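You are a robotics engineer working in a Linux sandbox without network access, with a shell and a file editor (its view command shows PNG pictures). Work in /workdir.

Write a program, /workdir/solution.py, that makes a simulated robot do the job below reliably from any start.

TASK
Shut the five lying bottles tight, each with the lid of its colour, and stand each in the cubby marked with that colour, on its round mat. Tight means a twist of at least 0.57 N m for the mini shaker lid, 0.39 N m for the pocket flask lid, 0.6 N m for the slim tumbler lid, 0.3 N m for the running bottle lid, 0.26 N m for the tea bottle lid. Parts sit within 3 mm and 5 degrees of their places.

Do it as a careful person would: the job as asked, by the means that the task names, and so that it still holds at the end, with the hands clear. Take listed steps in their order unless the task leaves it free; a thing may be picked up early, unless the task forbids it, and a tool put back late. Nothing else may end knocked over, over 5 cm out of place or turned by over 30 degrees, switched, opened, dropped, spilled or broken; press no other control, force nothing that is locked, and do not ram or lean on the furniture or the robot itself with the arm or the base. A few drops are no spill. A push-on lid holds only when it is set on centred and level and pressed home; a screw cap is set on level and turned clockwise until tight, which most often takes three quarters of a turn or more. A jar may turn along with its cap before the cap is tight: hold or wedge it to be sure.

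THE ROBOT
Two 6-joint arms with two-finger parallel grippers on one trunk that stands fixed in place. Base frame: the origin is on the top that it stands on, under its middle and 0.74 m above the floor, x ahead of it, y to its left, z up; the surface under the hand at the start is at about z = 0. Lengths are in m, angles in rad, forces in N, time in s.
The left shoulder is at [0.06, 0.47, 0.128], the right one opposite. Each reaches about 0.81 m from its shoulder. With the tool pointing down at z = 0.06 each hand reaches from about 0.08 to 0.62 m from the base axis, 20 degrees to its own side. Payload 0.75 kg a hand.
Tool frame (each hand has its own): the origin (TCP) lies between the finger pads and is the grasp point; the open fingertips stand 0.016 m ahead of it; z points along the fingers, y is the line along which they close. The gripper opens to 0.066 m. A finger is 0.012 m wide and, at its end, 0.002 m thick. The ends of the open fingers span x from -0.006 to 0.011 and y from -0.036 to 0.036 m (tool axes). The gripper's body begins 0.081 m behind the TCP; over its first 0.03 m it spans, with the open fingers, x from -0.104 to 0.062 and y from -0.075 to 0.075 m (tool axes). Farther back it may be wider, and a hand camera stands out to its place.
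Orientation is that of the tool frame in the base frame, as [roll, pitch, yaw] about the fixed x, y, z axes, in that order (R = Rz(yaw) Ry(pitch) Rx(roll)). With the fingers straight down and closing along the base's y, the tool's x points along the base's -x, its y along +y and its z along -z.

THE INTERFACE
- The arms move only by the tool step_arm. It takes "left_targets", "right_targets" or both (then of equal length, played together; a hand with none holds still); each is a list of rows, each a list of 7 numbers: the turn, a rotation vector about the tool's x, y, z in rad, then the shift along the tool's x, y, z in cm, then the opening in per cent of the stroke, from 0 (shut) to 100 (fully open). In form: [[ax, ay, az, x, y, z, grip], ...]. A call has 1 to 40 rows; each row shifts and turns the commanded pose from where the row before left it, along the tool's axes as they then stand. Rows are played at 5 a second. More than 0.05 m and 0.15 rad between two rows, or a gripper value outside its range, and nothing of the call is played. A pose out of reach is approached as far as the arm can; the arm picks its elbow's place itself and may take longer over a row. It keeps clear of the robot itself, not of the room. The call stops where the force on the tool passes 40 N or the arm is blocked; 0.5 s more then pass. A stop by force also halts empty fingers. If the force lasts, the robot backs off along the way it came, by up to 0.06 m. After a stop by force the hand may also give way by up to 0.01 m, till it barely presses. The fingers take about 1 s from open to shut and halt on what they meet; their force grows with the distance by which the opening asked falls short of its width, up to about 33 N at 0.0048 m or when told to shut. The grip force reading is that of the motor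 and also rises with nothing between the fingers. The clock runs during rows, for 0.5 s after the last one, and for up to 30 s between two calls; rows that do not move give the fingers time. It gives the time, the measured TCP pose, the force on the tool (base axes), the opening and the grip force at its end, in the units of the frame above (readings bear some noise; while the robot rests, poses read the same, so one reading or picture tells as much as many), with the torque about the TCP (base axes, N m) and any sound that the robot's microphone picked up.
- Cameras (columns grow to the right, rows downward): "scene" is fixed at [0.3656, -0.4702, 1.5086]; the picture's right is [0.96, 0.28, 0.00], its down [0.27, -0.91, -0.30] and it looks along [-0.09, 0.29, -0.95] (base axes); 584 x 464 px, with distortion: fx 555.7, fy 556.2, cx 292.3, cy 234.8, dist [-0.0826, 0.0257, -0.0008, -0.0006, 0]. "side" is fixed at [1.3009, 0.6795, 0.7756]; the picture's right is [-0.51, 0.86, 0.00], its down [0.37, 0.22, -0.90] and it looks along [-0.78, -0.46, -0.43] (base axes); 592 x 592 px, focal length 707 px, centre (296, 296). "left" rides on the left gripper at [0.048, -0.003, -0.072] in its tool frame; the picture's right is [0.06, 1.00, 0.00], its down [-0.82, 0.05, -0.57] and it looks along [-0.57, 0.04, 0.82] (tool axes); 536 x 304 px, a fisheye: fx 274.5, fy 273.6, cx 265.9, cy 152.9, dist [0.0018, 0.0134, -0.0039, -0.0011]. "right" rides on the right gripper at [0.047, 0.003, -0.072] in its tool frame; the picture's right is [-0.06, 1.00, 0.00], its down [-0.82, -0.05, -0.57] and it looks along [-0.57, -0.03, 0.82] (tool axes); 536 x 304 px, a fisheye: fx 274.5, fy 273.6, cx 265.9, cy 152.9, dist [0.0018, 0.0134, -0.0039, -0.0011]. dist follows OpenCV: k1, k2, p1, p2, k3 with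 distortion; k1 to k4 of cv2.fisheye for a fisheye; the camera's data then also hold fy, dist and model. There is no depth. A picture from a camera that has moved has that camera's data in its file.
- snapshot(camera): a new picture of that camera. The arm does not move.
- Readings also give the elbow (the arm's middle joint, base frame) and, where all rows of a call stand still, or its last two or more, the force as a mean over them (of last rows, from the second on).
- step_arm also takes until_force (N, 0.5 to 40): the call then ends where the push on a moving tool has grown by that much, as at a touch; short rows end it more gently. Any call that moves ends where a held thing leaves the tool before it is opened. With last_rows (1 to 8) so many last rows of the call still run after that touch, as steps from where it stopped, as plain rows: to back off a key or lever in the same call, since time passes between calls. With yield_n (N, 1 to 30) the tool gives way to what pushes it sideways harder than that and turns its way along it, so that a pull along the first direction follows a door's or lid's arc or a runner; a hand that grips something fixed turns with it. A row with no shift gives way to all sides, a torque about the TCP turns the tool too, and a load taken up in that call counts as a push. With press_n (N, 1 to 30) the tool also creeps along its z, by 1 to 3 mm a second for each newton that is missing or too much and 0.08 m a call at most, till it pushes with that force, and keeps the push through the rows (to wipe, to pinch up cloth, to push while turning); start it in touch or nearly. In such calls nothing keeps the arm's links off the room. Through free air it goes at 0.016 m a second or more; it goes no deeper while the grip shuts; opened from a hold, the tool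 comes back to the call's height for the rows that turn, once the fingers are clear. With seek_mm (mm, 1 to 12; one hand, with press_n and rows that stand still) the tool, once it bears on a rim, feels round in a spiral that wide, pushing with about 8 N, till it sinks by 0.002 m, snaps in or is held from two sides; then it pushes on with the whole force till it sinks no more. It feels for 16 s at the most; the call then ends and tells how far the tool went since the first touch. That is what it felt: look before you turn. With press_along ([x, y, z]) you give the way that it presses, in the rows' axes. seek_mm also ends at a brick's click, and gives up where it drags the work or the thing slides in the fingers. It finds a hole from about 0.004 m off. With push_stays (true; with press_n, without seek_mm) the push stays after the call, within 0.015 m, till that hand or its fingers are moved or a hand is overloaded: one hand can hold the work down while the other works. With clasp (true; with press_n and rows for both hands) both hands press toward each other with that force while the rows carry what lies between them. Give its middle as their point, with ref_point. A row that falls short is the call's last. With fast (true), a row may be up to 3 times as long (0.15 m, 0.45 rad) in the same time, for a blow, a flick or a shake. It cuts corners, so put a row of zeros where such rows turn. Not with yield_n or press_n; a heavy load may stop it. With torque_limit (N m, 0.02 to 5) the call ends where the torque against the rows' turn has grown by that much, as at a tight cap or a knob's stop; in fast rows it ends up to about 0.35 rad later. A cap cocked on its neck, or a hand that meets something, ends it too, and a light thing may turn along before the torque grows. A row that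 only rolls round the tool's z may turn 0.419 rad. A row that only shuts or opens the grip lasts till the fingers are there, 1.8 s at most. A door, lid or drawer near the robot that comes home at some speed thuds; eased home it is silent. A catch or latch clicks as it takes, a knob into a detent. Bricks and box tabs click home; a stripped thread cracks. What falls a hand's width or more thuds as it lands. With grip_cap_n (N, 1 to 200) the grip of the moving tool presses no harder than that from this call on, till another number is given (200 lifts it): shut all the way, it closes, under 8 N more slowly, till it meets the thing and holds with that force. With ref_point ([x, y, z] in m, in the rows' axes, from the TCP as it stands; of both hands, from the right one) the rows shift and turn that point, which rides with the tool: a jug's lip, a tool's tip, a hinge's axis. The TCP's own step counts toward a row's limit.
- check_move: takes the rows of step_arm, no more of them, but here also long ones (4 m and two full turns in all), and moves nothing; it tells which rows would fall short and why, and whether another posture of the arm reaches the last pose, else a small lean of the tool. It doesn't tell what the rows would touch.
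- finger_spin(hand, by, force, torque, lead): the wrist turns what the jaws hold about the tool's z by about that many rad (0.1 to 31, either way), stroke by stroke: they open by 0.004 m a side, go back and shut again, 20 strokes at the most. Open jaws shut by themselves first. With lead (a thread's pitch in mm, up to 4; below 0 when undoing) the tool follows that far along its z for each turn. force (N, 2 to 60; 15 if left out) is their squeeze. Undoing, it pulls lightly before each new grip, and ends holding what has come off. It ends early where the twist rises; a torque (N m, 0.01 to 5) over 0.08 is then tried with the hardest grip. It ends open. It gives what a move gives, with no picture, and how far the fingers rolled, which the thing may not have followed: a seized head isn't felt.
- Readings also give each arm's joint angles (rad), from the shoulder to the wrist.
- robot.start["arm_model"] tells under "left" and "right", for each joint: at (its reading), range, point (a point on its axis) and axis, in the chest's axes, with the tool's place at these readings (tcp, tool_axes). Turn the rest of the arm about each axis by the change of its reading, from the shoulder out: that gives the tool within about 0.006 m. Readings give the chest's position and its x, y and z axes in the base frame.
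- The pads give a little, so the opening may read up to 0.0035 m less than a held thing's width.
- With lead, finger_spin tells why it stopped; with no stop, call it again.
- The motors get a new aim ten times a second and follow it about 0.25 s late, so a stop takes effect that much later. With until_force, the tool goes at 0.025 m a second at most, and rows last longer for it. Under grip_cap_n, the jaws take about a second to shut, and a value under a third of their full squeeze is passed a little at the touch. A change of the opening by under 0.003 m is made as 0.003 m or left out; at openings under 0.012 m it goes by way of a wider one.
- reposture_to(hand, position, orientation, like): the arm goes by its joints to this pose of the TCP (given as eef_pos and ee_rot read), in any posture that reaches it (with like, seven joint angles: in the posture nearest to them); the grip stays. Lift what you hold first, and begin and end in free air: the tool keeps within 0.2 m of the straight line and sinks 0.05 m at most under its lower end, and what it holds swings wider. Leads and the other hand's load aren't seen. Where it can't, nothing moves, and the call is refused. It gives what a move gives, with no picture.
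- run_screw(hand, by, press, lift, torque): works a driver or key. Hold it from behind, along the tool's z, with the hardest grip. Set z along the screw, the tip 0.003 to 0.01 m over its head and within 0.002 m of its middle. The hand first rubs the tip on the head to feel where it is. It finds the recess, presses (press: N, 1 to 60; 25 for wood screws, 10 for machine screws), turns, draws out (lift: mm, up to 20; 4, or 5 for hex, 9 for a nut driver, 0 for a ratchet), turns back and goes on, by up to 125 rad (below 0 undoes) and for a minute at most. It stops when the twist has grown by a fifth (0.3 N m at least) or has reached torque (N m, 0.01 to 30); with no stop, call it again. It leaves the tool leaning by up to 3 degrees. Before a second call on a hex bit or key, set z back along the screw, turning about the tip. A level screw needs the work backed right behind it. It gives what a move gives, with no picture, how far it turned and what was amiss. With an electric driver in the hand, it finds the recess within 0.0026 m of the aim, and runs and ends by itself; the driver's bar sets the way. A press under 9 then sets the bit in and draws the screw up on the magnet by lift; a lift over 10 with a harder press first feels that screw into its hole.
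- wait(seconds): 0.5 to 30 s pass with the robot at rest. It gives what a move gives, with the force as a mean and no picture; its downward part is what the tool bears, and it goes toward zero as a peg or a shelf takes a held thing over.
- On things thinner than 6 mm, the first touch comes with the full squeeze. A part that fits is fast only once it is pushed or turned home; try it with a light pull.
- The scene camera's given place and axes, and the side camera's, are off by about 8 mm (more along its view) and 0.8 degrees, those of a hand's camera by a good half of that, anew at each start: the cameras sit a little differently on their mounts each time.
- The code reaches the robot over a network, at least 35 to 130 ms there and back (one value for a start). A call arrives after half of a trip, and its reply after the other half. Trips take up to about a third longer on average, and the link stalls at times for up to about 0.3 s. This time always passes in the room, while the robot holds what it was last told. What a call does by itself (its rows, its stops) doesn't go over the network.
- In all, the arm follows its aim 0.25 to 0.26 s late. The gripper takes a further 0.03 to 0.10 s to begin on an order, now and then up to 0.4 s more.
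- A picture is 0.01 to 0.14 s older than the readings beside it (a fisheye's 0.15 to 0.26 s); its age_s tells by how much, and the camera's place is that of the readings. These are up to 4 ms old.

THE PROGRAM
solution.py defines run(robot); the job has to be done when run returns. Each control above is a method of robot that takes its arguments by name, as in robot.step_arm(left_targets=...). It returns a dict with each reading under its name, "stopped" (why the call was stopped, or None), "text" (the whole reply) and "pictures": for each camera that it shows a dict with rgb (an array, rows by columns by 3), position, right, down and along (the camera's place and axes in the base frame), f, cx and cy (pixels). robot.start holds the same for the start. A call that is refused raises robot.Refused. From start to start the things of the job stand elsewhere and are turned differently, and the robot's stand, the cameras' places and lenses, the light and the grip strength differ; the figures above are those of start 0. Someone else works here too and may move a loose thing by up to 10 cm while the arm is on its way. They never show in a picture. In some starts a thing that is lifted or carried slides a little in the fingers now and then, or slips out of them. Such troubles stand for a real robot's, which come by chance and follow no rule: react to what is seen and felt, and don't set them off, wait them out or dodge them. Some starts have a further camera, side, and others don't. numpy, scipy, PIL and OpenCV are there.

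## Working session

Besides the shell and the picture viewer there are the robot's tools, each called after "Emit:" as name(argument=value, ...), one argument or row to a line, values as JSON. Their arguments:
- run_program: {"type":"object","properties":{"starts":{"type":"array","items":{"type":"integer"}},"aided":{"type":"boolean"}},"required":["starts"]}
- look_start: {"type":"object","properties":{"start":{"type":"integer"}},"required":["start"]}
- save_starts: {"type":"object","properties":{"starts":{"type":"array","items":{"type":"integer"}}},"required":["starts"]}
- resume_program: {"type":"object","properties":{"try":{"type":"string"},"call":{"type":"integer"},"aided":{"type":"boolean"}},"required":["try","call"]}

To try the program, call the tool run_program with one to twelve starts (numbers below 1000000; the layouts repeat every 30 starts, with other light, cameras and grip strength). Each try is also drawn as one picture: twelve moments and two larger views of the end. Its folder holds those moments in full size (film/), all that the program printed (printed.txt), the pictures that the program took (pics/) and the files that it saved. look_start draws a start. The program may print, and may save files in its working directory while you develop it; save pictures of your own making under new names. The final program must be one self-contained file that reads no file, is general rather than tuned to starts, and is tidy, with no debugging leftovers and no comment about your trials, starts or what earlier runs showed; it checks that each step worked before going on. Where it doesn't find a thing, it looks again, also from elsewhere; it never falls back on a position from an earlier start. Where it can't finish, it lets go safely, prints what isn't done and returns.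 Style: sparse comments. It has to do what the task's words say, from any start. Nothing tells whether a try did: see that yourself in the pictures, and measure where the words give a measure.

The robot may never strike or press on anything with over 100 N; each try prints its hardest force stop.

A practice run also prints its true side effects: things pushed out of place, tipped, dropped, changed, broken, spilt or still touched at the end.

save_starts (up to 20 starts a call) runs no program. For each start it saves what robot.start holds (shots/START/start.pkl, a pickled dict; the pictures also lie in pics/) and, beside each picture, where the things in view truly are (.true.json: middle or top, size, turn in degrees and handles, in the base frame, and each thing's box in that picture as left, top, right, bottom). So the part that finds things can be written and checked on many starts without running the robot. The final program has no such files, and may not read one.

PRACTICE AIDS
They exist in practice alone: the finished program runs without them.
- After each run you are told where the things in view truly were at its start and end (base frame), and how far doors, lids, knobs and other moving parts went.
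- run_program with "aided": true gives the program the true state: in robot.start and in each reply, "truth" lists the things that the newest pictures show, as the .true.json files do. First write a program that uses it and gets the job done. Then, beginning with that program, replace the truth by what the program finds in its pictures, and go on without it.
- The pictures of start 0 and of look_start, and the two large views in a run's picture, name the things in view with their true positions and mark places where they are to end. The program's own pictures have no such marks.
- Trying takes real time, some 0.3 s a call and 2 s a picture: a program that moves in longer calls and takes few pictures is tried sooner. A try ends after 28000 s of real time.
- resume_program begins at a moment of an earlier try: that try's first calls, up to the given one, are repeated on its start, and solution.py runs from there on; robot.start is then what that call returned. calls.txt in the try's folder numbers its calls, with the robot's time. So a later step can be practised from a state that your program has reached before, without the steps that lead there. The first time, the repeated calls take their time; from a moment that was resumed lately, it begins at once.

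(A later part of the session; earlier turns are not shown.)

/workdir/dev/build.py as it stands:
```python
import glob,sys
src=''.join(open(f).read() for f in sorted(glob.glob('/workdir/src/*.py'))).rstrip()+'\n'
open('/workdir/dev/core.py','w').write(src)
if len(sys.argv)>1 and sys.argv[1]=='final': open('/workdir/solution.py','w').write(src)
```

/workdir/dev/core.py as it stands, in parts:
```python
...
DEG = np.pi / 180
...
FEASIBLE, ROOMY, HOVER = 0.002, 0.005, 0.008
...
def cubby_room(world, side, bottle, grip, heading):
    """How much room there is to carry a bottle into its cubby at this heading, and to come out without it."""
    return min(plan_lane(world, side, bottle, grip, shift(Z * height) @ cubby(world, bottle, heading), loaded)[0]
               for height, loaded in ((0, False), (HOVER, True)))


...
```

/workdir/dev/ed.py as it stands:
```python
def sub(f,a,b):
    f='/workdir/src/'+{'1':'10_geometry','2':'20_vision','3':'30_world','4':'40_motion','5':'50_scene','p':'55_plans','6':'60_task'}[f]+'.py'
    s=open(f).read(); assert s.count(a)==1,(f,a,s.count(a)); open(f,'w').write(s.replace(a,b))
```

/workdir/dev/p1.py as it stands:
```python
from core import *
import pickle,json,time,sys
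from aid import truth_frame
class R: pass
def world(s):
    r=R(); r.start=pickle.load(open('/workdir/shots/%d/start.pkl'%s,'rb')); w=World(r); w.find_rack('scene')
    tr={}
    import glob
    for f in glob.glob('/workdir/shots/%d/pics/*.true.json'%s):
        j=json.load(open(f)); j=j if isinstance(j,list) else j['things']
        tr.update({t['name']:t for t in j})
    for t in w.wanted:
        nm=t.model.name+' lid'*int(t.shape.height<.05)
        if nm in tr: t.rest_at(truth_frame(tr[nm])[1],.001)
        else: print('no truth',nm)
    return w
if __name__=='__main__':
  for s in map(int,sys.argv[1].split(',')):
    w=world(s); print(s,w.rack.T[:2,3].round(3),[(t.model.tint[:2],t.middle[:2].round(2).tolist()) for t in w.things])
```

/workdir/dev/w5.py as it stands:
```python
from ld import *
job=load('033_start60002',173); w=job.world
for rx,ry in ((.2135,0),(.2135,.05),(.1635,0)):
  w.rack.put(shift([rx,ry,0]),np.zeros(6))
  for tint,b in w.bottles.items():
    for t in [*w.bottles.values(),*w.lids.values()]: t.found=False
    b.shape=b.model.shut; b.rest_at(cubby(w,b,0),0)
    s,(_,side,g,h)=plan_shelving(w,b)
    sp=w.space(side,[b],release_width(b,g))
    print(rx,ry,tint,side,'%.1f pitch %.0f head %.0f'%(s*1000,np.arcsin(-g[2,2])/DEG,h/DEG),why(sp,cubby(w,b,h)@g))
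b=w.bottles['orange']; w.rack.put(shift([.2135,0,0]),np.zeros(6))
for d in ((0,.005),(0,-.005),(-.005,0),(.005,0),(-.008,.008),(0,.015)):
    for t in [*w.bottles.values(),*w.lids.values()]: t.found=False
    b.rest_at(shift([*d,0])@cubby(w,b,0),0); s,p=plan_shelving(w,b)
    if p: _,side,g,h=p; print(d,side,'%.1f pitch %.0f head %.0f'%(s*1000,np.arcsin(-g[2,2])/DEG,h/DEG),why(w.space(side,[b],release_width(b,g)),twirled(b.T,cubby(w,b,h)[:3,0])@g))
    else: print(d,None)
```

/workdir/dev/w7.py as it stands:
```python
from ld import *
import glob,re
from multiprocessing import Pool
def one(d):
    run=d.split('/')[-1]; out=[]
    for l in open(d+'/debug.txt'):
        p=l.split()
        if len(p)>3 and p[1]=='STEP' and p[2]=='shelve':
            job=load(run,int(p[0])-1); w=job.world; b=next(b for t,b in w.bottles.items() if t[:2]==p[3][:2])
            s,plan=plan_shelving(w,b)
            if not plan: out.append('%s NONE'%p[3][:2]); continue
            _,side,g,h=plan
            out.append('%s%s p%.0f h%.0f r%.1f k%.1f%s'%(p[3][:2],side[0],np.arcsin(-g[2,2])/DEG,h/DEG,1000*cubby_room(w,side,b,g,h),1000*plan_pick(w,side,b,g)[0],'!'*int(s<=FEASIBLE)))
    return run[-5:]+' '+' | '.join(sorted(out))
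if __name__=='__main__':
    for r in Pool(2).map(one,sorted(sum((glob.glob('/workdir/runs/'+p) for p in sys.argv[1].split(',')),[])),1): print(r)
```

```bash
cd /workdir/dev; cat > /tmp/e.py <<'EOF'
import sys; sys.path.insert(0,'/workdir/dev')
from ed import sub
sub('p','''    """Which arm stands a shut bottle in its cubby, by which grip and heading; there a tight fit has to do."""
    finals, headings = [], np.arange(-12, 13, 1) * DEG
''','''    """Which arm stands a shut bottle in its cubby, by which grip and heading; in the last resort a tight fit will do."""
    finals, headings, credit = [], np.arange(-12, 13, 1) * DEG, ROOMY if world.nudge else 0.001
''')
sub('p','min(scores[k] + ROOMY, pick)','min(scores[k] + credit, pick)')
sub('p','cubby_room(world, side, bottle, grip, heading) + ROOMY)','cubby_room(world, side, bottle, grip, heading) + credit)')
EOF
python3 /tmp/e.py; python3 build.py; cat sim.py; OMP_NUM_THREADS=1 python3 w7.py '03[56]_*'; OMP_NUM_THREADS=1 python3 w5.py
```

```text
"""kinematic dry run: perfect arms, no vision"""
import core
from core import *
import pickle,json,time,sys,glob
from aid import truth_frame
from p1 import world
class Fake:
    class Refused(Exception): pass
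    def __init__(s,start): s.start=start; s.r={k:v for k,v in start.items() if k!='pictures'}; s.cmd={h:read_pose(start,h) for h in SIDE}; s.n=0; s.turn=0; s.low=1
    def step_arm(s,**kw):
        h='left' if 'left_targets' in kw else 'right'; rows=kw[h+'_targets']; assert 1<=len(rows)<=40,len(rows); r=dict(s.r); r['stopped']=None; s.n+=1; a=s.job.arms[h]
        for row in rows:
            assert np.linalg.norm(row[3:6])<=5 and (np.linalg.norm(row[:3])<=.15 or abs(row[2])<.419 and not any(row[:2]+row[3:6])),row
            s.cmd[h]=s.cmd[h]@pose(rotation(row[:3]),np.array(row[3:6])/100); r['clock']+=.2
            if 'torque_limit' in kw:
                s.turn+=row[2]
                if s.turn>9: r['stopped']='torque'; s.turn*=kw['torque_limit']<.2; break
        T=s.cmd[h]
        if a.load and a.load.lean==UPRIGHT:
            z=(T@a.load.local)[2,3]; fl=.012*(a.load.T[0,3]<s.job.world.rack.T[0,3]+.05 and abs(a.load.T[1,3])<.35)
            T=s.cmd[h]=shift(Z*max(0,fl-z))@T
        r['clock']+=.5; r[h+'_eef_pos']=T[:3,3]; r[h+'_ee_rot']=Rotation.from_matrix(T[:3,:3]).as_euler('xyz'); r[h+'_joint angles']=np.insert(solve_joints(h,T),2,0)
        g=rows[-1][6]*.00066; r[h+'_ft_torque']=[0,0,1.2 if len(rows)==3 else .17]
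        if g==0:
            t=min(s.job.world.things,key=lambda t:t.shape.distance(apply(inverse(t.T),T[:3,3]))); g=t.shape.girth(min(apply(inverse(t.T),T[:3,3])[2],t.model.seat+t.model.skirt-.003)) if not a.load else r[h+'_width']
        r[h+'_width']=g; s.r=r; return r
core.yielding=lambda side,q:(np.full(6,1e-9),np.zeros(6)); Linkage.PLAY=np.zeros(6)
out=[]
def say(*a):
    if a[0] in('STEP','Setback:'): out.append(' '.join(map(str,a[1:4 if a[0]=='STEP' else 9])).replace('running bottle','G').replace('mini shaker','P').replace('pocket flask','B').replace('slim tumbler','C').replace('tea bottle','O').replace(' left','<').replace(' right','>').replace(' lid','l'))
_next=Job.next_step
def next_step(j):
    step,plan=_next(j); say('STEP',step.__name__,plan[0].name,plan[1]+'!'*bool(j.world.nudge)); return step,plan
Job.next_step=next_step
core.print=say
def make(s):
    w0=world(s); w0.study('scene'); p=w0.rack.T[:2,3]; p=[min((.1635,.2135),key=lambda v:abs(v-p[0])),min((0,.05),key=lambda v:abs(v-p[1]))]
    f=Fake(w0.robot.start); j=Job(f); f.job=j; w=j.world; w.belief.x[:]=0; w.rack.shape=w0.rack.shape; w.rack.put(shift([*p,0]),np.zeros(6))
    w1=world(s)
    for t,u in zip(w.wanted,w1.wanted): t.rest_at(u.T,.001)
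    w.look=lambda n:{}; w.snapshot=w.study=lambda n:{}; w.find=lambda *a:False
    return j,f,p
if __name__=='__main__':
  for s in map(int,sys.argv[1].split(',')):
    t0=time.time(); out.clear(); j,f,p=make(s); Job.PATIENCE=2; core.Job=lambda r:j
    try: core.run(f)
    except Exception as e:
        import traceback; traceback.print_exc()
    print(s,p,'OK' if all(b.shelved for b in j.bottles.values()) else 'FAIL','calls',f.n,'t %.0f cpu %.0f'%(f.r['clock'],time.time()-t0),', '.join(out),flush=True)
60002 blr p22 h0 r9.1 k21.7 | crl p24 h0 r5.5 k21.2 | grr p24 h0 r6.6 k21.8 | orl p26 h7 r1.8 k21.3 | pil p24 h0 r5.3 k21.6
60018 blr p22 h0 r9.1 k20.3 | crl p24 h0 r5.5 k20.7 | grr p24 h0 r6.6 k21.7 | orl p28 h6 r2.3 k22.1 | pil p24 h0 r5.3 k21.8
60023 blr p22 h0 r9.1 k22.0 | crl p22 h0 r5.5 k20.9 | grr p24 h0 r6.6 k21.8 | orl p24 h6 r2.6 k21.9 | pil p24 h0 r5.3 k21.8
61021 blr p22 h0 r9.1 k20.4 | crl p24 h0 r5.5 k21.2 | grr p24 h0 r6.6 k21.8 | orr p28 h-5 r2.8 k20.8 | pil p24 h0 r5.3 k20.7
61022 blr p22 h0 r9.1 k21.7 | crl p24 h0 r5.5 k21.2 | grr p24 h0 r6.6 k21.6 | orl p26 h7 r1.8 k21.4 | pil p24 h0 r5.3 k21.6
61023 blr p22 h0 r9.1 k20.6 | crl p24 h0 r5.5 k21.2 | grr p24 h0 r6.6 k20.2 | orl p26 h6 r2.6 k21.5 | pil p24 h0 r5.3 k21.7
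61025 blr p22 h0 r9.1 k21.1 | crl p24 h0 r5.5 k21.2 | grr p24 h-1 r3.2 k20.7 | orr p26 h-6 r2.4 k20.7 | pil p24 h0 r5.3 k20.9
61028 blr p22 h0 r9.1 k20.2 | crl p24 h0 r5.5 k21.2 | grr p24 h0 r6.6 k21.7 | orr p26 h-7 r1.8 k21.3 | pil p24 h0 r5.3 k21.6
61030 blr p22 h0 r9.1 k20.1 | crl p24 h0 r5.5 k21.2 | grr p24 h0 r6.6 k16.8 | orl p28 h6 r2.3 k22.5 | pil p24 h0 r5.3 k21.8
61038 blr p22 h0 r9.1 k20.3 | crl p24 h0 r5.5 k20.7 | grr p24 h0 r6.6 k21.7 | orl p28 h6 r2.3 k22.3 | pil p24 h0 r5.3 k21.8
61043 blr p18 h1 r0.8 k20.6! | crl p22 h0 r5.6 k20.8 | grr p24 h0 r6.6 k21.8 | orl p26 h6 r2.6 k22.2 | pil p24 h0 r5.3 k21.8
61044 blr p24 h1 r7.9 k18.1 | crl p24 h0 r5.5 k21.2 | grr p24 h0 r6.6 k21.8 | orl p28 h6 r2.3 k22.3 | pil p24 h0 r5.3 k21.8
60029 blr p24 h-1 r7.7 k20.7 | crl p24 h0 r5.5 k20.5 | grr p24 h0 r6.6 k21.8 | orr p28 h-5 r2.7 k21.4 | pil p24 h0 r5.3 k21.7
61043 blr p22 h0 r9.1 k22.0 | crl p22 h0 r5.5 k20.7 | grr p24 h0 r6.6 k21.6 | orl p26 h6 r2.6 k21.9 | pil p24 h0 r5.3 k21.8
62010 blr p30 h-1 r-0.9 k23.1! | blr p30 h-1 r-1.1 k20.4! | crl p24 h0 r5.5 k21.1 | grr p24 h0 r6.6 k21.8 | orl p26 h4 r3.9 k21.1 | pil p24 h0 r5.3 k21.2
62014 blr p18 h1 r0.8 k20.1! | crl p24 h0 r5.5 k20.8 | grr p24 h0 r6.6 k21.8 | orl p26 h4 r4.0 k20.7 | pil p24 h0 r5.3 k21.1
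62016 blr p22 h0 r9.1 k22.1 | crl p30 h-1 r4.4 k22.0 | grr p24 h0 r6.6 k21.8 | orl p14 h6 r0.1 k20.7! | pil p24 h0 r5.3 k21.8
62017 blr p22 h0 r9.1 k22.1 | crl p24 h0 r5.5 k21.2 | grr p24 h0 r6.6 k21.8 | orr p24 h0 r6.5 k20.7 | pil p24 h0 r5.3 k21.8
62019 blr p22 h0 r9.1 k21.4 | crl p22 h0 r5.5 k20.9 | grr p18 h-1 r1.9 k21.1 | orl p26 h3 r4.6 k20.9 | pil p24 h0 r5.3 k21.3
62021 blr p22 h0 r9.1 k14.9 | crl p24 h0 r5.5 k21.1 | grr p24 h0 r6.6 k21.8 | orl p28 h4 r2.8 k20.9 | pil p24 h0 r5.3 k21.0
62025 blr p28 h1 r-0.2 k22.1! | crl p24 h0 r5.5 k21.2 | grr p24 h0 r6.6 k21.8 | orr p24 h-1 r6.2 k21.7 | pil p24 h0 r5.3 k21.8
62027 blr p22 h0 r9.1 k13.7 | crl p24 h0 r5.5 k21.2 | grr p24 h0 r6.6 k21.6 | orl p26 h3 r4.6 k21.0 | pil p24 h0 r5.3 k20.7
62031 blr p22 h0 r9.1 k21.4 | crl p24 h0 r5.5 k21.0 | grr p24 h0 r6.6 k21.8 | orl p26 h3 r4.6 k20.9 | pil p24 h0 r5.3 k20.6
62036 blr p22 h0 r9.1 k20.0 | crl p24 h0 r5.5 k21.2 | grr p24 h0 r6.6 k21.4 | orl p26 h3 r4.0 k20.9 | pil p24 h0 r5.3 k20.8
0.2135 0 pink left 6.3 pitch 24 head 0 up 59.9 fore 40.9 hand 13.6 fing 2.3 q3 1.45 q5 1.97
0.2135 0 blue right 10.0 pitch 22 head 0 up 102.2 fore 58.6 hand 12.3 fing 6.1 q3 1.83 q5 2.01
0.2135 0 cream left 6.6 pitch 24 head 0 up 98.8 fore 51.5 hand 20.9 fing 2.6 q3 1.86 q5 1.93
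0.2135 0 green right 7.6 pitch 24 head 0 up 60.2 fore 41.5 hand 12.9 fing 3.6 q3 1.45 q5 1.98
0.2135 0 orange left 3.3 pitch 28 head 6 up 4.3 fore 8.2 hand 4.7 fing 0.6 q3 0.89 q5 1.94
0.2135 0.05 pink left 6.3 pitch 24 head 0 up 40.3 fore 50.3 hand 13.6 fing 2.3 q3 1.63 q5 1.96
0.2135 0.05 blue right 10.0 pitch 22 head 0 up 122.2 fore 55.6 hand 12.3 fing 6.1 q3 1.70 q5 2.01
0.2135 0.05 cream left 6.5 pitch 24 head 0 up 68.6 fore 53.7 hand 20.9 fing 2.5 q3 1.96 q5 1.94
0.2135 0.05 green right 7.6 pitch 24 head 0 up 50.1 fore 28.8 hand 12.9 fing 3.6 q3 1.23 q5 2.00
0.2135 0.05 orange left 4.7 pitch 26 head 4 up 4.9 fore 27.5 hand 8.2 fing 2.0 q3 1.16 q5 1.94
0.1635 0 pink left 6.3 pitch 24 head 0 up 64.2 fore 57.8 hand 13.6 fing 2.3 q3 1.63 q5 1.87
0.1635 0 blue right 10.0 pitch 22 head 0 up 98.6 fore 69.9 hand 12.3 fing 6.1 q3 2.01 q5 1.92
0.1635 0 cream left 6.5 pitch 24 head 0 up 95.7 fore 63.2 hand 20.9 fing 2.5 q3 2.03 q5 1.85
0.1635 0 green right 7.6 pitch 24 head 0 up 64.5 fore 58.4 hand 12.9 fing 3.6 q3 1.63 q5 1.87
0.1635 0 orange right 7.2 pitch 24 head -1 up 7.1 fore 19.3 hand 11.8 fing 4.0 q3 1.01 q5 1.93
(0, 0.005) right 2.2 pitch 28 head -7 up 3.0 fore 6.9 hand 4.6 fing 3.2 q3 0.88 q5 1.92
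(0, -0.005) left 2.2 pitch 28 head 7 up 3.0 fore 6.9 hand 4.6 fing 3.2 q3 0.88 q5 1.92
(-0.005, 0) left 2.8 pitch 26 head 7 up 7.1 fore 9.1 hand 3.7 fing -0.4 q3 0.94 q5 1.92
(0.005, 0) left 2.6 pitch 26 head 7 up 2.0 fore 4.2 hand 12.6 fing 0.6 q3 0.88 q5 1.95
(-0.008, 0.008) right 2.1 pitch 24 head -8 up 2.5 fore 3.0 hand 4.6 fing 1.1 q3 0.92 q5 1.91
(0, 0.015) right -0.4 pitch 24 head -11 up 1.4 fore 1.9 hand 10.9 fing -2.7 q3 0.90 q5 1.88
```

```bash
cd /workdir/dev; ls ../shots | tr '\n' ' '; (OMP_NUM_THREADS=1 timeout 560 python3 sim.py 0,2,4,6,8,10,13 > /tmp/s1.txt 2>&1 & OMP_NUM_THREADS=1 timeout 560 python3 sim.py 14,16,19,23,25,28,29 > /tmp/s2.txt 2>&1; wait); cut -c1-420 /tmp/s1.txt /tmp/s2.txt
```

```text
0 1 10 11 12 13 14 15 16 17 18 19 2 20 21 22 23 24 25 26 27 28 29 3 30 31 32 33 34 35 36 37 38 39 4 5 6 7 8 9 0 [0.2135, 0.05] OK calls 359 t 743 cpu 35 shut P>, shelve P<, shut O>, shelve O<, shut B<, shelve B>, shut C>, shelve C<, move Gl>, shut G<, shelve G>
2 [0.2135, 0] OK calls 373 t 762 cpu 49 shut C>, shelve C<, shut O>, shelve O<, shut B<, shelve B>, move Pl<, shut P>, shelve P<, move Gl>, shut G<, shelve G>
4 [0.2135, 0.05] OK calls 392 t 808 cpu 52 shut O>, shelve O<, shut B<, move B>, shut C>, shelve C<, shelve B>, move Pl<, shut P>, shelve P<, move Gl<, shut G<, shelve G>
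6 [0.1635, 0] OK calls 377 t 779 cpu 55 shut P>, shelve P<, shut O>, move O<, shut B<, shelve B>, shut C>, shelve C<, move Gl>, shelve O<, shut G<, shelve G>
8 [0.2135, 0] OK calls 376 t 778 cpu 44 shut O>, shelve O<, shut B<, shelve B>, shut C>, shelve C<, move Pl<, shut P>, shelve P<, move Gl>, shut G<, shelve G>
10 [0.2135, 0] OK calls 343 t 696 cpu 33 shut B<, shelve B>, shut G<, shelve G>, shut O>, shelve O<, shut C>, shelve C<, shut P>, shelve P<
13 [0.2135, 0] OK calls 359 t 726 cpu 35 shut G<, shelve G>, shut B<, shelve B>, shut O>, shelve O<, shut C>, shelve C<, move Pl<, shut P>, shelve P<
14 [0.1635, 0] OK calls 378 t 779 cpu 45 shut B<, shelve B>, shut C>, shelve C<, shut O>, shelve O>, move Pl<, shut P>, shelve P<, move Gl>, shut G<, shelve G>
16 [0.2135, 0] OK calls 358 t 720 cpu 41 shut B<, shelve B>, shut P>, shelve P<, shut O>, shelve O<, shut C>, shelve C<, move Gl>, shut G<, shelve G>
19 [0.2135, 0] OK calls 374 t 761 cpu 46 shut O>, shelve O<, shut B<, shelve B>, shut C>, shelve C<, move Pl<, shut P>, shelve P<, move Gl>, shut G<, shelve G>
23 [0.2135, 0] OK calls 360 t 740 cpu 34 shut C>, shelve C<, shut G<, shelve G>, shut O>, shelve O<, shut B<, shelve B>, move Pl<, shut P>, shelve P<
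25 [0.2135, 0] OK calls 361 t 751 cpu 40 shut P>, shelve P<, shut C>, shelve C<, shut O>, shelve O<, shut B<, shelve B>, move Gl>, shut G<, shelve G>
28 [0.2135, 0] OK calls 361 t 738 cpu 37 shut O>, shelve O<, shut B<, shelve B>, shut C>, shelve C<, shut G<, shelve G>, move Pl<, shut P>, shelve P<
29 [0.2135, 0] OK calls 375 t 773 cpu 44 shut B<, shelve B>, shut C>, shelve C<, shut O>, shelve O<, move Pl<, shut P>, shelve P<, move Gl>, shut G<, shelve G>
```

```bash
cd /workdir/dev; (OMP_NUM_THREADS=1 timeout 570 python3 sim.py 1,3,5,7,9,11,12,15 > /tmp/s1.txt 2>&1 & OMP_NUM_THREADS=1 timeout 570 python3 sim.py 17,18,20,21,22,24,26,27 > /tmp/s2.txt 2>&1; wait); cut -c1-420 /tmp/s1.txt /tmp/s2.txt
```

```text
1 [0.2135, 0] OK calls 361 t 745 cpu 39 shut P>, shelve P<, shut O>, shelve O<, shut B<, shelve B>, shut C>, shelve C<, move Gl>, shut G<, shelve G>
3 [0.2135, 0] OK calls 347 t 710 cpu 27 shut G<, shelve G>, shut O>, shelve O<, shut B<, shelve B>, shut C>, shelve C<, shut P>, shelve P<
5 [0.2135, 0] OK calls 346 t 708 cpu 37 shut P>, shelve P<, shut O>, shelve O<, shut G<, shelve G>, shut B<, shelve B>, shut C>, shelve C<
7 [0.1635, 0] OK calls 364 t 750 cpu 47 shut G<, shelve G>, shut O>, shelve O>, shut C>, shelve C<, shut B<, shelve B>, move Pl<, shut P>, shelve P<
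9 [0.2135, 0.05] OK calls 392 t 811 cpu 45 shut O>, shelve O<, move Gl>, shut C>, shelve C<, shut G<, shelve G>, move Bl>, shut B<, shelve B>, move Pl<, shut P>, shelve P<
11 [0.2135, 0.05] OK calls 361 t 748 cpu 44 shut O>, shelve O<, shut B<, shelve B>, shut P>, shelve P<, shut C>, shelve C<, move Gl>, shut G<, shelve G>
12 [0.2135, 0] OK calls 359 t 733 cpu 48 shut B<, shelve B>, shut P>, shelve P<, shut O>, shelve O<, shut C>, shelve C<, move Gl>, shut G<, shelve G>
15 [0.1635, 0] OK calls 377 t 786 cpu 60 shut O>, shelve O>, shut B<, move B>, shut C>, shelve C<, shelve B>, shut P>, shelve P<, move Gl>, shut G<, shelve G>
17 [0.2135, 0.05] OK calls 361 t 734 cpu 36 shut B<, shelve B>, shut P>, shelve P<, shut O>, shelve O<, shut C>, shelve C<, move Gl>, shut G<, shelve G>
18 [0.2135, 0] OK calls 373 t 751 cpu 36 shut B<, shelve B>, shut C>, shelve C<, shut O>, shelve O<, move Gl>, shut G<, shelve G>, move Pl<, shut P>, shelve P<
20 [0.1635, 0] OK calls 363 t 748 cpu 45 shut C>, shelve C<, shut O>, shelve O<, shut B<, shelve B>, shut P>, shelve P<, move Gl>, shut G<, shelve G>
21 [0.2135, 0.05] OK calls 374 t 766 cpu 43 shut P>, shelve P<, shut O>, shelve O<, shut C>, shelve C<, move Bl>, shut B<, shelve B>, move Gl<, shut G<, shelve G>
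22 [0.1635, 0] OK calls 345 t 703 cpu 39 shut G<, shelve G>, shut O>, shelve O>, shut B<, shelve B>, shut C>, shelve C<, shut P>, shelve P<
24 [0.2135, 0] OK calls 373 t 755 cpu 49 shut B<, shelve B>, shut O>, shelve O<, shut C>, shelve C<, move Pl<, shut P>, shelve P<, move Gl>, shut G<, shelve G>
26 [0.2135, 0.05] OK calls 373 t 759 cpu 46 shut O>, shelve O<, shut B<, shelve B>, shut C>, shelve C<, move Pl<, shut P>, shelve P<, move Gl>, shut G<, shelve G>
27 [0.2135, 0.05] OK calls 375 t 760 cpu 45 shut B<, shelve B>, shut C>, shelve C<, shut O>, shelve O<, move Gl>, shut G<, shelve G>, move Pl<, shut P>, shelve P<
```

```bash
cd /workdir; cat src/10_geometry.py src/20_vision.py
```

```text
"""Screws the matching lid onto each of five lying bottles and stands it in the cubby of its colour."""
import itertools
from functools import partial

import cv2
import numpy as np
from scipy.ndimage import maximum_filter1d
from scipy.spatial.distance import cdist
from scipy.spatial.transform import Rotation

DEG = np.pi / 180
SIDE = {'left': 1, 'right': -1}
OTHER = {'left': 'right', 'right': 'left'}
X, Y, Z = np.eye(3)


# ---------------------------------------------------------------- geometry

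def unit(v):
    return v / np.maximum(np.linalg.norm(v, axis=-1, keepdims=True), 1e-12)


def rotation(vector):
    return Rotation.from_rotvec(vector).as_matrix()


def rotvec(R):
    return Rotation.from_matrix(R).as_rotvec()


def pose(R, p):
    T = np.eye(4)
    T[:3, :3], T[:3, 3] = R, p
    return T


def shift(p):
    return pose(np.eye(3), p)


def turn(axis, angle):
    """Turn about axis 0, 1 or 2; an array of angles gives a stack of poses."""
    i, j = (axis + 1) % 3, (axis + 2) % 3
    T = np.tile(np.eye(4), np.shape(angle) + (1, 1))
    T[..., i, i] = T[..., j, j] = np.cos(angle)
    T[..., j, i] = np.sin(angle)
    T[..., i, j] = -np.sin(angle)
    return T


def grid(*axes):
    return np.stack(np.meshgrid(*axes, indexing='ij'), -1).reshape(-1, len(axes)).T


def placed(x, y, z, yaw=0.0):
    """Level poses; arrays give a stack of them."""
    x, y, z, yaw = np.broadcast_arrays(x, y, z, yaw)
    T = turn(2, yaw)
    T[..., :3, 3] = np.stack([x, y, z], -1)
    return T


def inverse(T):
    return pose(T[:3, :3].T, -T[:3, :3].T @ T[:3, 3])


def apply(T, points):
    moved = np.asarray(points) @ np.swapaxes(T[..., :3, :3], -1, -2)
    return moved + (T[..., None, :3, 3] if np.ndim(points) > 1 else T[..., :3, 3])


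def between(A, B, share):
    R = A[:3, :3] @ rotation(share * rotvec(A[:3, :3].T @ B[:3, :3]))
    return pose(R, A[:3, 3] + share * (B[:3, 3] - A[:3, 3]))


def apart(A, B):
    return np.linalg.norm(B[:3, 3] - A[:3, 3]), np.linalg.norm(rotvec(A[:3, :3].T @ B[:3, :3]))


def bearing(v):
    return np.arctan2(v[1], v[0])


def level(heading):
    return turn(2, heading)[..., :3, 0]


def twirled(T, toward):
    """T turned about its own z till its x points as nearly toward as it can."""
    local = toward @ T[:3, :3]
    return T @ turn(2, np.arctan2(local[..., 1], local[..., 0]))


def angle_between(a, b):
    return np.arccos(np.clip(unit(a) @ unit(b), -1, 1))


def aim(p, yaw, pitch, roll=0.0):
    """Tool pose at p that heads toward yaw and dips by pitch; at roll 0 its camera is underneath."""
    return shift(p) @ turn(2, yaw) @ turn(1, np.pi / 2 + pitch) @ turn(2, roll)


# ---------------------------------------------------------------- kinematics

UPPER_ARM = np.array([0.05955, 0, 0.3])
FOREARM, HAND, OPEN = 0.3, 0.1997, 0.066
JOINT_AXIS = (2, 1, 1, 2, 1, 2)
LOW = np.array([-3.054, -1.815, 0.035, -3.054, 0.25, -3.054])  # the wrist keeps to one side of straight
HIGH = np.array([3.054, 1.221, 3.106, 3.054, 2.199, 3.054])
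LINKS = [shift(p) for p in ([0, 0, 0], [0, 0, 0], UPPER_ARM, [0, 0, 0], [0, 0, FOREARM], [0, 0, HAND])]


def shoulder(side):
    return np.array([0.06, 0.47 * SIDE[side], 0.128])


def joint_signs(side):
    return np.where(np.equal(JOINT_AXIS, 2), -SIDE[side], 1)


def link_frames(side, q):
    """Frames of the six links, the tool last, for one posture or a stack of them."""
    q = np.asarray(q) * joint_signs(side)
    T, frames = shift(shoulder(side)), []
    for j in range(6):
        T = T @ LINKS[j] @ turn(JOINT_AXIS[j], q[..., j])
        frames.append(T)
    return np.stack(frames, -3)


def forward(side, q):
    return link_frames(side, q)[..., 5, :, :]


def joint_screws(side, q):
    """One column a joint: the turn that it gives and the speed of the point at the base origin."""
    F = link_frames(side, q)
    axes = F[range(6), :3, JOINT_AXIS] * joint_signs(side)[:, None]
    return np.c_[axes, np.cross(F[:, :3, 3], axes)].T


def solve_joints(side, T):
    """Elbow-up joint angles for a tool pose or a stack of them; NaN where it is out of reach."""
    wrist = T[..., :3, 3] - HAND * T[..., :3, 2] - shoulder(side)
    heading = np.arctan2(wrist[..., 1], wrist[..., 0])
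    span, upper = np.linalg.norm(wrist, axis=-1), np.linalg.norm(UPPER_ARM)
    crank = np.arctan2(UPPER_ARM[0], UPPER_ARM[2])
    with np.errstate(invalid='ignore'):
        lift = (np.arccos(wrist[..., 2] / span) - crank
                - np.arccos((upper ** 2 + span ** 2 - FOREARM ** 2) / (2 * upper * span)))
        bend = crank + np.arccos((span ** 2 - upper ** 2 - FOREARM ** 2) / (2 * upper * FOREARM))
    M = np.swapaxes(turn(2, heading) @ turn(1, lift + bend), -1, -2) @ T
    q = [heading, lift, bend, np.arctan2(M[..., 1, 2], M[..., 0, 2]),
         np.arccos(np.clip(M[..., 2, 2], -1, 1)), np.arctan2(M[..., 2, 1], -M[..., 2, 0])]
    return np.stack(q, -1) * joint_signs(side)


def read_pose(reading, side):
    return pose(Rotation.from_euler('xyz', reading[side + '_ee_rot']).as_matrix(), reading[side + '_eef_pos'])


def read_joints(reading, side):
    """Joint angles, sharpened by the tool pose, which is read more finely."""
    q = np.delete(np.array(reading[side + '_joint angles'], float), 2)
    T, F, S = read_pose(reading, side), forward(side, q), joint_screws(side, q)
    J = np.r_[S[:3] / 7e-4, (S[3:] + np.cross(S[:3].T, F[:3, 3]).T) / 1e-4, np.eye(6) / 1e-3]
    miss = np.r_[rotvec(T[:3, :3] @ F[:3, :3].T) / 7e-4, (T[:3, 3] - F[:3, 3]) / 1e-4, np.zeros(6)]
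    return q + np.linalg.lstsq(J, miss, rcond=None)[0]


# ---------------------------------------------------------------- pictures

# hue and its half range in degrees, least and most chroma, least and most brightness against the table
TINTS = {
    'blue': (241, 25, 0.28, 9, 0.08, 1.1),
    'green': (170, 19, 0.2, 9, 0.06, 9),
    'orange': (52, 16, 0.58, 9, 0.12, 9),
    'pink': (-2, 24, 0.16, 9, 0.08, 9),
    'cream': (78, 24, 0.075, 0.27, 0.36, 9),
    'wood': (61, 22, 0.2, 0.62, 0.05, 0.85),
}


def band(x, low, high, soft):
    return np.clip(np.minimum(x - low, high - x) / soft + 0.5, 0, 1)


def colourfulness(rgb):
    """Hue and chroma as one complex number."""
    log = np.log(np.maximum(rgb, 0) + 0.03)
    return log[..., 0] - log[..., 1] + 1j * ((log[..., 0] + log[..., 1]) / 2 - log[..., 2])


def likeness(rgb, tint, faded=False):
    """How much white-balanced colours look like a tint, from 0 to 1; sheen fades a colour."""
    colour = colourfulness(rgb)
    chroma, bright = np.abs(colour), rgb.max(-1)
    if tint == 'black':
        return band(bright, -1, 0.36, 0.1) * band(chroma * (bright + 0.03), -1, 0.042, 0.02)
    if tint == 'grey':
        return band(bright, 0.5, 9, 0.1) * band(chroma, -1, 0.06, 0.03)
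    hue, spread, c0, c1, v0, v1 = TINTS[tint]
    off = (np.angle(colour) / DEG - hue + 180) % 360 - 180
    c0 = max(c0 / 2, 0.075) if faded else c0
    least = np.maximum(c0, 0.8 - 0.65 * bright) if tint == 'orange' else c0  # wood in the shade comes near it
    return band(off, -spread, spread, 10) * band(chroma, least, c1, min(c0 / 2, 0.15)) * band(bright, v0, v1, v0 / 2)


class View:
    """A picture with its lens; points are given in the camera's frame."""

    def __init__(self, picture, white=None):
        self.rgb, self.f = picture['rgb'], picture['f']
        self.K = np.array([[self.f, 0, picture['cx']], [0, picture.get('fy', self.f), picture['cy']], [0, 0, 1]])
        self.dist = np.array(picture.get('dist', np.zeros(5)), float)
        self.fisheye = picture.get('model') == 'fisheye'
        u, _, v = np.linalg.svd(np.array([picture['right'], picture['down'], picture['along']]).T)
        self.stated = pose(u @ v, picture['position'])
        self.white = self.table_grey() if white is None else white
        self.glare = 255 / self.white.max()
        self.image = np.minimum(self.rgb / self.white, self.glare).astype(np.float32)

    def table_grey(self):
        """The colour of the table; where that is overexposed, its shaded parts tell the cast."""
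        spots = np.mgrid[0.28:0.46:0.004, -0.5:0.5:0.004, 0:1].reshape(3, -1).T
        px = self.project(apply(inverse(self.stated), spots))
        px = px[self.inside(px)].round().astype(int)
        colours = self.rgb[px[:, 1], px[:, 0]].astype(float)
        colours = colours[colours.min(1) > 0.6 * np.percentile(colours.min(1), 80)]
        cast = np.median(unit(colours[colours.max(1) <= max(248, np.percentile(colours.max(1), 3))]), 0)
        return cast * (np.median(colours, 0) / cast).max()

    def inside(self, px):
        return ((px >= 1) & (px <= np.array(self.rgb.shape[1::-1]) - 2)).all(-1)

    def project(self, points):
        k, xy, z = self.dist, points[..., :2], points[..., 2:]
        if self.fisheye:
            theta = np.arctan2(np.linalg.norm(xy, axis=-1, keepdims=True), z)
            xy = unit(xy) * np.where(theta < 1.5, theta * np.polyval([*k[3::-1], 1], theta ** 2), 9)
        else:
            xy = np.clip(xy / np.maximum(z, 1e-3), -2, 2)
            r2 = (xy ** 2).sum(-1, keepdims=True)
            xy = xy * (np.polyval([k[4], k[1], k[0], 1], r2) + 2 * (xy @ k[[3, 2]])[..., None]) + r2 * k[[3, 2]]
        return xy * np.diag(self.K)[:2] + self.K[:2, 2]

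    def rays(self, px):
        lens = cv2.fisheye if self.fisheye else cv2
        xy = lens.undistortPoints(np.asarray(px, float).reshape(-1, 1, 2), self.K, self.dist)[:, 0]
        return unit(np.c_[xy, np.ones(len(xy))])

    def across(self, points, normals, offsets):
        """Colours at pixel offsets along the normals of points, and whether they lie in the picture."""
        px = self.project(unit(points)[:, None] + np.asarray(offsets)[:, None] / self.f * normals[:, None])
        px = px.astype(np.float32)
        return cv2.remap(self.image, px[..., 0], px[..., 1], cv2.INTER_LINEAR), self.inside(px)

    def edges(self, points, normals, tint, shady, reach, rim=0.0):
        """How many pixels the border of a tint lies outside each point, and how sure that is.
        Black beyond it is taken for a finger in the way, unless the background there is shady.
        Seen at a glancing angle, a rim that many pixels wide may mirror the room and show no tint."""
        offsets = np.arange(-reach - 3 - rim, reach + 3.1, 0.5)
        colours, seen = self.across(points, normals, offsets)
        count = len(offsets) - 12

        def mean(first, last):
            return sum(colours[:, k:k + count] for k in range(first, last)) / (last - first)

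        inner, outer = mean(0, 4), mean(9, 13)
        sure = tinted = likeness(inner, tint, tint != 'wood')
        if tint != 'black':
            sure = sure * band(np.abs(colourfulness(outer) / (colourfulness(inner) + 1e-6) - 1), 0.35, np.inf, 0.2)
        if rim > 1:
            behind = maximum_filter1d(tinted, 2 * int(rim) + 1, origin=int(rim), mode='nearest')
            sure = np.maximum(sure, behind * band(np.abs(np.log((inner + 0.03) / (outer + 0.03))).max(-1), 0.2, 9, 0.1))
        sure = sure * (1 - likeness(outer, tint)) * (seen[:, :count] & seen[:, 12:] & (offsets[6:-6] >= -reach))
        step = inner - outer
        # against the table, shadows blur the step in brightness, so lean on the step in colour
        shade = {'black': 0, 'cream': 0.85}.get(tint, 0.5) * (outer.mean(-1, keepdims=True) > 0.45)
        contrast = step - shade * step.mean(-1, keepdims=True)
        full = np.maximum((step * contrast).sum(-1), 1e-4)
        sharp = ((mean(4, 6) - mean(7, 9)) * contrast).sum(-1) / full
        score = sure * sharp.clip(0, 1) * np.linalg.norm(contrast, axis=-1) ** 0.5
        i = np.arange(len(points))
        j = np.argmax(score * np.exp(-0.7 * (offsets[6:-6] / reach) ** 2), 1)
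        near = colours[i[:, None], j[:, None] + np.arange(3, 10)] - outer[i, j, None]
        covered = ((near * contrast[i, j, None]).sum(-1) / full[i, j, None]).clip(-0.15, 1.15)
        sure = sure[i, j] * (sharp[i, j] > 0.3)
        if tint != 'black':
            sure = sure * np.where(shady, 1, 1 - likeness(outer[i, j], 'black'))
        return offsets[j + 6] + (covered.sum(1) - 3.5) / 2, sure


# ---------------------------------------------------------------- shapes
# outline(eye, f) lists (tint, points, outward normals) of the colour borders seen from eye

def outward(points, tangents, away, eye):
    normals = unit(np.cross(tangents, points - eye))
    return normals * np.sign((normals * away).sum(1))[:, None]


class Solid:
    """A body of revolution about z. Profile rows: radius, height, 1 if coloured up to the next row."""

    def __init__(self, tint, profile):
        self.tint, self.profile = tint, np.array(profile, float)
        self.radius, self.height = self.profile[:, :2].max(0)
        self.middle = Z * self.height / 2
        wide = self.profile[:-1, 2] * np.diff(self.profile[:, 1]) > 0.011
        self.painted = np.array([self.profile[:-1][wide, 1].min(), self.profile[1:][wide, 1].max()])

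    def end_for_end(self, T):
        """The pose that has the coloured part in the same place, but the other way round."""
        return T @ shift(Z * (self.painted.sum() + 0.003)) @ turn(1, np.pi)

    def hit(self, eye, rays):
        """For each ray: whether it first meets a coloured face, and how far off it meets any."""
        depth, coloured = np.full(len(rays), np.inf), np.zeros(len(rays))
        for (r0, h0, colour), (r1, h1, _) in zip(self.profile, self.profile[1:]):
            with np.errstate(all='ignore'):
                if h0 == h1:
                    t = (h0 - eye[2]) / rays[:, 2]
                    r = np.linalg.norm(eye[:2] + t[:, None] * rays[:, :2], axis=1)
                    meets = [(t, (r - r0) * (r - r1) <= 0)]
                else:
                    k = (r1 - r0) / (h1 - h0)
                    r = r0 + k * (eye[2] - h0)
                    a = (rays ** 2) @ [1, 1, -k * k]
                    b = rays @ [eye[0], eye[1], -r * k]
                    root = np.sqrt(b * b - a * (eye[:2] @ eye[:2] - r * r))
                    meets = [(t, np.abs(eye[2] + t * rays[:, 2] - (h0 + h1) / 2) <= abs(h1 - h0) / 2)
                             for t in ((-b - root) / a, (-b + root) / a)]
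                for t, on_face in meets:
                    first = on_face & (t > 0) & (t < depth)
                    depth[first], coloured[first] = t[first], colour
        return coloured, depth

    def depth(self, eye, rays):
        near = np.linalg.norm(np.cross(self.middle - eye, rays), axis=1) < np.hypot(self.radius, self.height / 2)
        depth = np.full(len(rays), np.inf)
        if near.any():
            depth[near] = self.hit(eye, rays[near])[1]
        return depth

    def blends(self, eye, rays, tint):
        """Which rays meet something of this tint, against which no border of that tint would show."""
        return np.isfinite(self.depth(eye, rays)) if tint == self.tint else False

    def girth(self, height):
        return 2 * np.interp(height, self.profile[1:-1, 1], self.profile[1:-1, 0])

    def filling(self):
        """Points well inside the coloured part."""
        low, high = self.painted + [0.004, -0.004]
        h, a = grid(np.linspace(low, high, 2 + int((high - low) / 0.02)), np.arange(8) * np.pi / 4)
        r = 0.375 * self.girth(h)
        return np.c_[r * np.cos(a), r * np.sin(a), h]

    def outline(self, eye, f):
        step = 5 * np.linalg.norm(eye - self.middle) / f
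        points, tangents = [], []
        for (r0, h0, colour), (r1, h1, _) in zip(self.profile, self.profile[1:]):
            if r0 > 0:
                a = np.linspace(0, 2 * np.pi, int(np.clip(2 * np.pi * r0 / step, 24, 90)), endpoint=False) + 0.01
                points.append(np.c_[r0 * np.cos(a), r0 * np.sin(a), h0 + 0 * a])
                tangents.append(np.c_[-np.sin(a), np.cos(a), 0 * a])
            if h0 == h1 or not colour:
                continue
            graze = (r0 + (r1 - r0) / (h1 - h0) * (eye[2] - h0)) / max(np.hypot(*eye[:2]), 1e-9)
            if abs(graze) < 1:
                for radial in level(bearing(eye) + np.array([1, -1]) * np.arccos(graze)):
                    start, run = r0 * radial + h0 * Z, (r1 - r0) * radial + (h1 - h0) * Z
                    count = int(np.clip(angle_between(start - eye, start + run - eye) * f / 4, 1, 40))
                    points.append(start + (np.arange(count)[:, None] + 0.5) / count * run)
                    tangents.append(np.tile(run, (count, 1)))
        points = np.vstack(points)
        rays = unit(points - eye)
        normals = unit(np.cross(np.vstack(tangents), rays))
        probes = np.vstack([rays + px / f * normals for px in (-2.5, -0.01, 0.01, 2.5)])
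        a, b, c, d = self.hit(eye, probes)[0].reshape(4, -1)
        border = (a == b) & (b != c) & (c == d)
        return [(self.tint, points[border], (normals * (b - c)[:, None])[border])]

    def distance(self, points):
        d = np.stack([np.hypot(points[..., 0], points[..., 1]) - self.radius,
                      np.abs(points[..., 2] - self.height / 2) - self.height / 2], -1)
        return np.linalg.norm(d.clip(0), axis=-1) + d.max(-1).clip(max=0)

    def spheres(self):
        r = min(self.radius, self.height / 2)
        core = [(0, 0, h, r) for h in np.linspace(r, self.height - r, int(self.height / r))]
        rims = [((self.radius - 0.005) * np.cos(a), (self.radius - 0.005) * np.sin(a), h, 0.005)
                for a in np.arange(8) * np.pi / 4 for h in (0.005, self.height - 0.005)]
        return np.array(core + rims)


class Fingers:
    """The straight edges of the two fingers in the tool's frame."""
    CORNERS = np.array([[8.7, 0.2, 17.3], [-1.1, -0.2, 16.3], [-25.7, 6.7, -50], [18.7, 24.6, -35]]) / 1000
    TAPER = 0.203  # how much the gap between them widens with depth
    middle = np.zeros(3)

    def __init__(self, width):
        self.width = width

    def outline(self, eye, f):
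        found = []
        for mirror in (1, -1):
            P = (self.CORNERS + Y * self.width / 2) * [1, mirror, 1]
            for i, j, count in ((0, 1, 8), (1, 2, 20), (0, 3, 20)):
                points = np.linspace(P[i], P[j], count + 5)[2:-3]
                found.append((points, outward(points, P[j] - P[i], points - P.mean(0), eye)))
        return [('black', *map(np.vstack, zip(*found)))]


class Balls:
    """Spheres round an arm, as something that hides things."""
    T, tint = np.eye(4), 'black'

    def __init__(self, centres, radii):
        self.centres, self.radii, self.shape = centres, radii, self

    def depth(self, eye, rays):
        along = rays @ (self.centres - eye).T
        beyond = ((self.centres - eye) ** 2).sum(1) - self.radii ** 2
        with np.errstate(invalid='ignore'):
            t = along - np.sqrt(along ** 2 - beyond)
        return np.where(t > 0.02, t, np.inf).min(1)

    def blends(self, eye, rays, tint):
        return False


class Rack:
    """The row of cubbies; its origin is on the table under the middle mat, x out of the openings."""
    PITCH, MAT, FLOOR, TOP, BOARD = 0.128, 0.038, 0.012, 0.2335, 0.012
    BACK, FRONT, LIP, HALF = -0.0565, 0.0353, 0.048, 0.326
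    TAG_HALF, TAG_DEPTH = 0.035, 0.0327
    middle, tint = np.zeros(3), 'wood'

    def __init__(self, order):
        self.order = order
        walls = [((self.BACK, y - self.BOARD / 2, 0), (self.FRONT, y + self.BOARD / 2, self.TOP))
                 for y in (np.arange(6) - 2.5) * self.PITCH]
        self.boxes = np.array(walls + [
            ((self.BACK, -self.HALF, 0), (self.LIP, self.HALF, self.FLOOR)),
            ((self.BACK, -self.HALF, self.TOP - self.BOARD), (self.FRONT, self.HALF, self.TOP)),
            ((self.BACK, -self.HALF, 0), (self.BACK + self.BOARD, self.HALF, self.TOP))])

    def mat(self, tint):
        return np.array([0, (self.order.index(tint) - 2) * self.PITCH, self.FLOOR])

    def floor(self, points):
        x, y = points[..., 0], points[..., 1]
        return self.FLOOR * ((self.BACK < x) & (x < self.LIP) & (np.abs(y) < self.HALF))

    def depth(self, eye, rays):
        with np.errstate(all='ignore'):
            t = (self.boxes - eye) / rays[:, None, None]
        enter, leave = t.min(2).max(-1), t.max(2).min(-1)
        return np.where((enter < leave) & (enter > 0), enter, np.inf).min(1)

    def blends(self, eye, rays, tint):
        if tint not in self.order:
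            return False
        mat = self.mat(tint)
        floor = eye + rays * (mat[2] - eye[2]) / np.minimum(rays[:, 2:], -1e-6)
        return np.linalg.norm(floor - mat, axis=1) < self.MAT + 0.004

    def outline(self, eye, f):
        found = []
        a = np.arange(40) * np.pi / 20
        ring = np.c_[np.cos(a), np.sin(a), 0 * a]
        k = np.linspace(-0.8, 0.8, 6)
        tag = np.r_[np.c_[0 * k - 1, k, 0 * k], np.c_[k, 0 * k + 1, 0 * k], np.c_[k, 0 * k - 1, 0 * k]]
        for tint in self.order:
            points = self.mat(tint) + self.MAT * ring
            free = np.all([self.depth(eye, unit(p - eye)) > np.linalg.norm(p - eye, axis=1) - 0.003
                           for p in (points, points + 0.005 * ring)], 0)
            found.append((tint, points[free], outward(points, np.cross(Z, ring), ring, eye)[free]))
            if eye[2] > self.TOP + 0.05:
                centre = [self.FRONT - self.TAG_DEPTH / 2, self.mat(tint)[1], self.TOP]
                points, away = centre + tag * [self.TAG_DEPTH / 2, self.TAG_HALF, 0], np.trunc(tag)
                found.append((tint, points, outward(points, np.cross(Z, away), away, eye)))
        lines = [((x, -self.HALF, z), (x, self.HALF, z), 40) for x, z in (
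            (self.LIP, 0), (self.LIP, self.FLOOR), (self.BACK, 0), (self.BACK, self.TOP))]
        for y in (-self.HALF, self.HALF):
            lines += [((self.BACK, y, z), (self.FRONT, y, z), 8) for z in (0, self.TOP)]
            lines += [((x, y, 0), (x, y, self.TOP), 8) for x in (self.BACK, self.FRONT)]
        points = np.vstack([np.linspace(p, q, n + 2)[1:-1] for p, q, n in lines])
        rays = unit(points - eye)
        normals = unit(np.cross(np.vstack([np.tile(np.subtract(q, p), (n, 1)) for p, q, n in lines]), rays))
        b, c = (np.isfinite(self.depth(eye, rays + px / f * normals)) for px in (-0.4, 0.4))
        return found + [('wood', points[b != c], (normals * (1.0 * b - c)[:, None])[b != c])]

    def distance(self, points):
        d = np.abs(points[..., None, :] - self.boxes.mean(1)) - np.ptp(self.boxes, axis=1) / 2
        return (np.linalg.norm(d.clip(0), axis=-1) + d.max(-1).clip(max=0)).min(-1)


class Model:
    """Sizes of one bottle and its lid, given in mm, and the twist that shuts it."""
    NECK, FOOT, BEVEL, WALL = 0.0206, 0.0078, 0.001, 0.0027
    lead, travel = 0.004 / (2 * np.pi), 0.006  # how far the lid sinks in a radian, and in all

    def __init__(self, name, tint, twist, steel, bottle, lid):
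        self.name, self.tint, self.twist, self.steel = name, tint, twist, steel
        r, neck, length, slope = np.array(bottle) / 1000
        lid_r, self.skirt, boss_r, boss_h, cover = np.array(lid) / 1000
        self.neck, self.seat, self.shoulder = neck, length - cover, length - self.NECK - slope
        bare = 0 if steel else 1
        foot = [(0, 0, 0), (r, 0, 0), (r, self.FOOT, 1)] if steel else [(0, 0, 1), (r, 0, 1)]
        body = foot + [(r, self.shoulder, 1), (neck, length - self.NECK, bare)]
        boss = [(boss_r, self.skirt, bare), (boss_r, self.skirt + boss_h, bare)] if boss_r else []
        lid = [(lid_r, 0, 1), (lid_r, self.skirt - self.BEVEL, 1), (lid_r - self.BEVEL, self.skirt, 1),
               *boss, (0, self.skirt + boss_h, 1)]
        self.bottle = Solid(tint, body + [(neck, length, 1), (neck - self.WALL, length, bare), (0, length, bare)])
        self.lid = Solid(tint, [(0, 0, 1)] + lid)
        self.shut = Solid(tint, body + [(neck, self.seat, 1)] + [(a, h + self.seat, c) for a, h, c in lid])


# bottle: radius, neck radius, length, shoulder height
# lid: radius, height, radius and height of the boss on its top, depth of the neck in it when shut
MODELS = {m.tint: m for m in (
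    Model('mini shaker', 'pink', 0.57, False, (27.7, 23.2, 145, 2), (28.3, 23.3, 0, 0, 16)),
    Model('pocket flask', 'blue', 0.39, True, (23.9, 19.3, 158.3, 3.3), (23.8, 31.6, 12.55, 0.8, 16.5)),
    Model('slim tumbler', 'cream', 0.6, True, (27.45, 23.3, 135.5, 3.4), (27.75, 25.5, 0, 0, 16.4)),
    Model('running bottle', 'green', 0.3, False, (26.4, 17.2, 158, 13.7), (21.6, 25.7, 7.5, 9, 16.1)),
    Model('tea bottle', 'orange', 0.26, True, (25.9, 20.75, 150.1, 3.5), (25.4, 27.8, 14.25, 0.6, 16.7)))}
```

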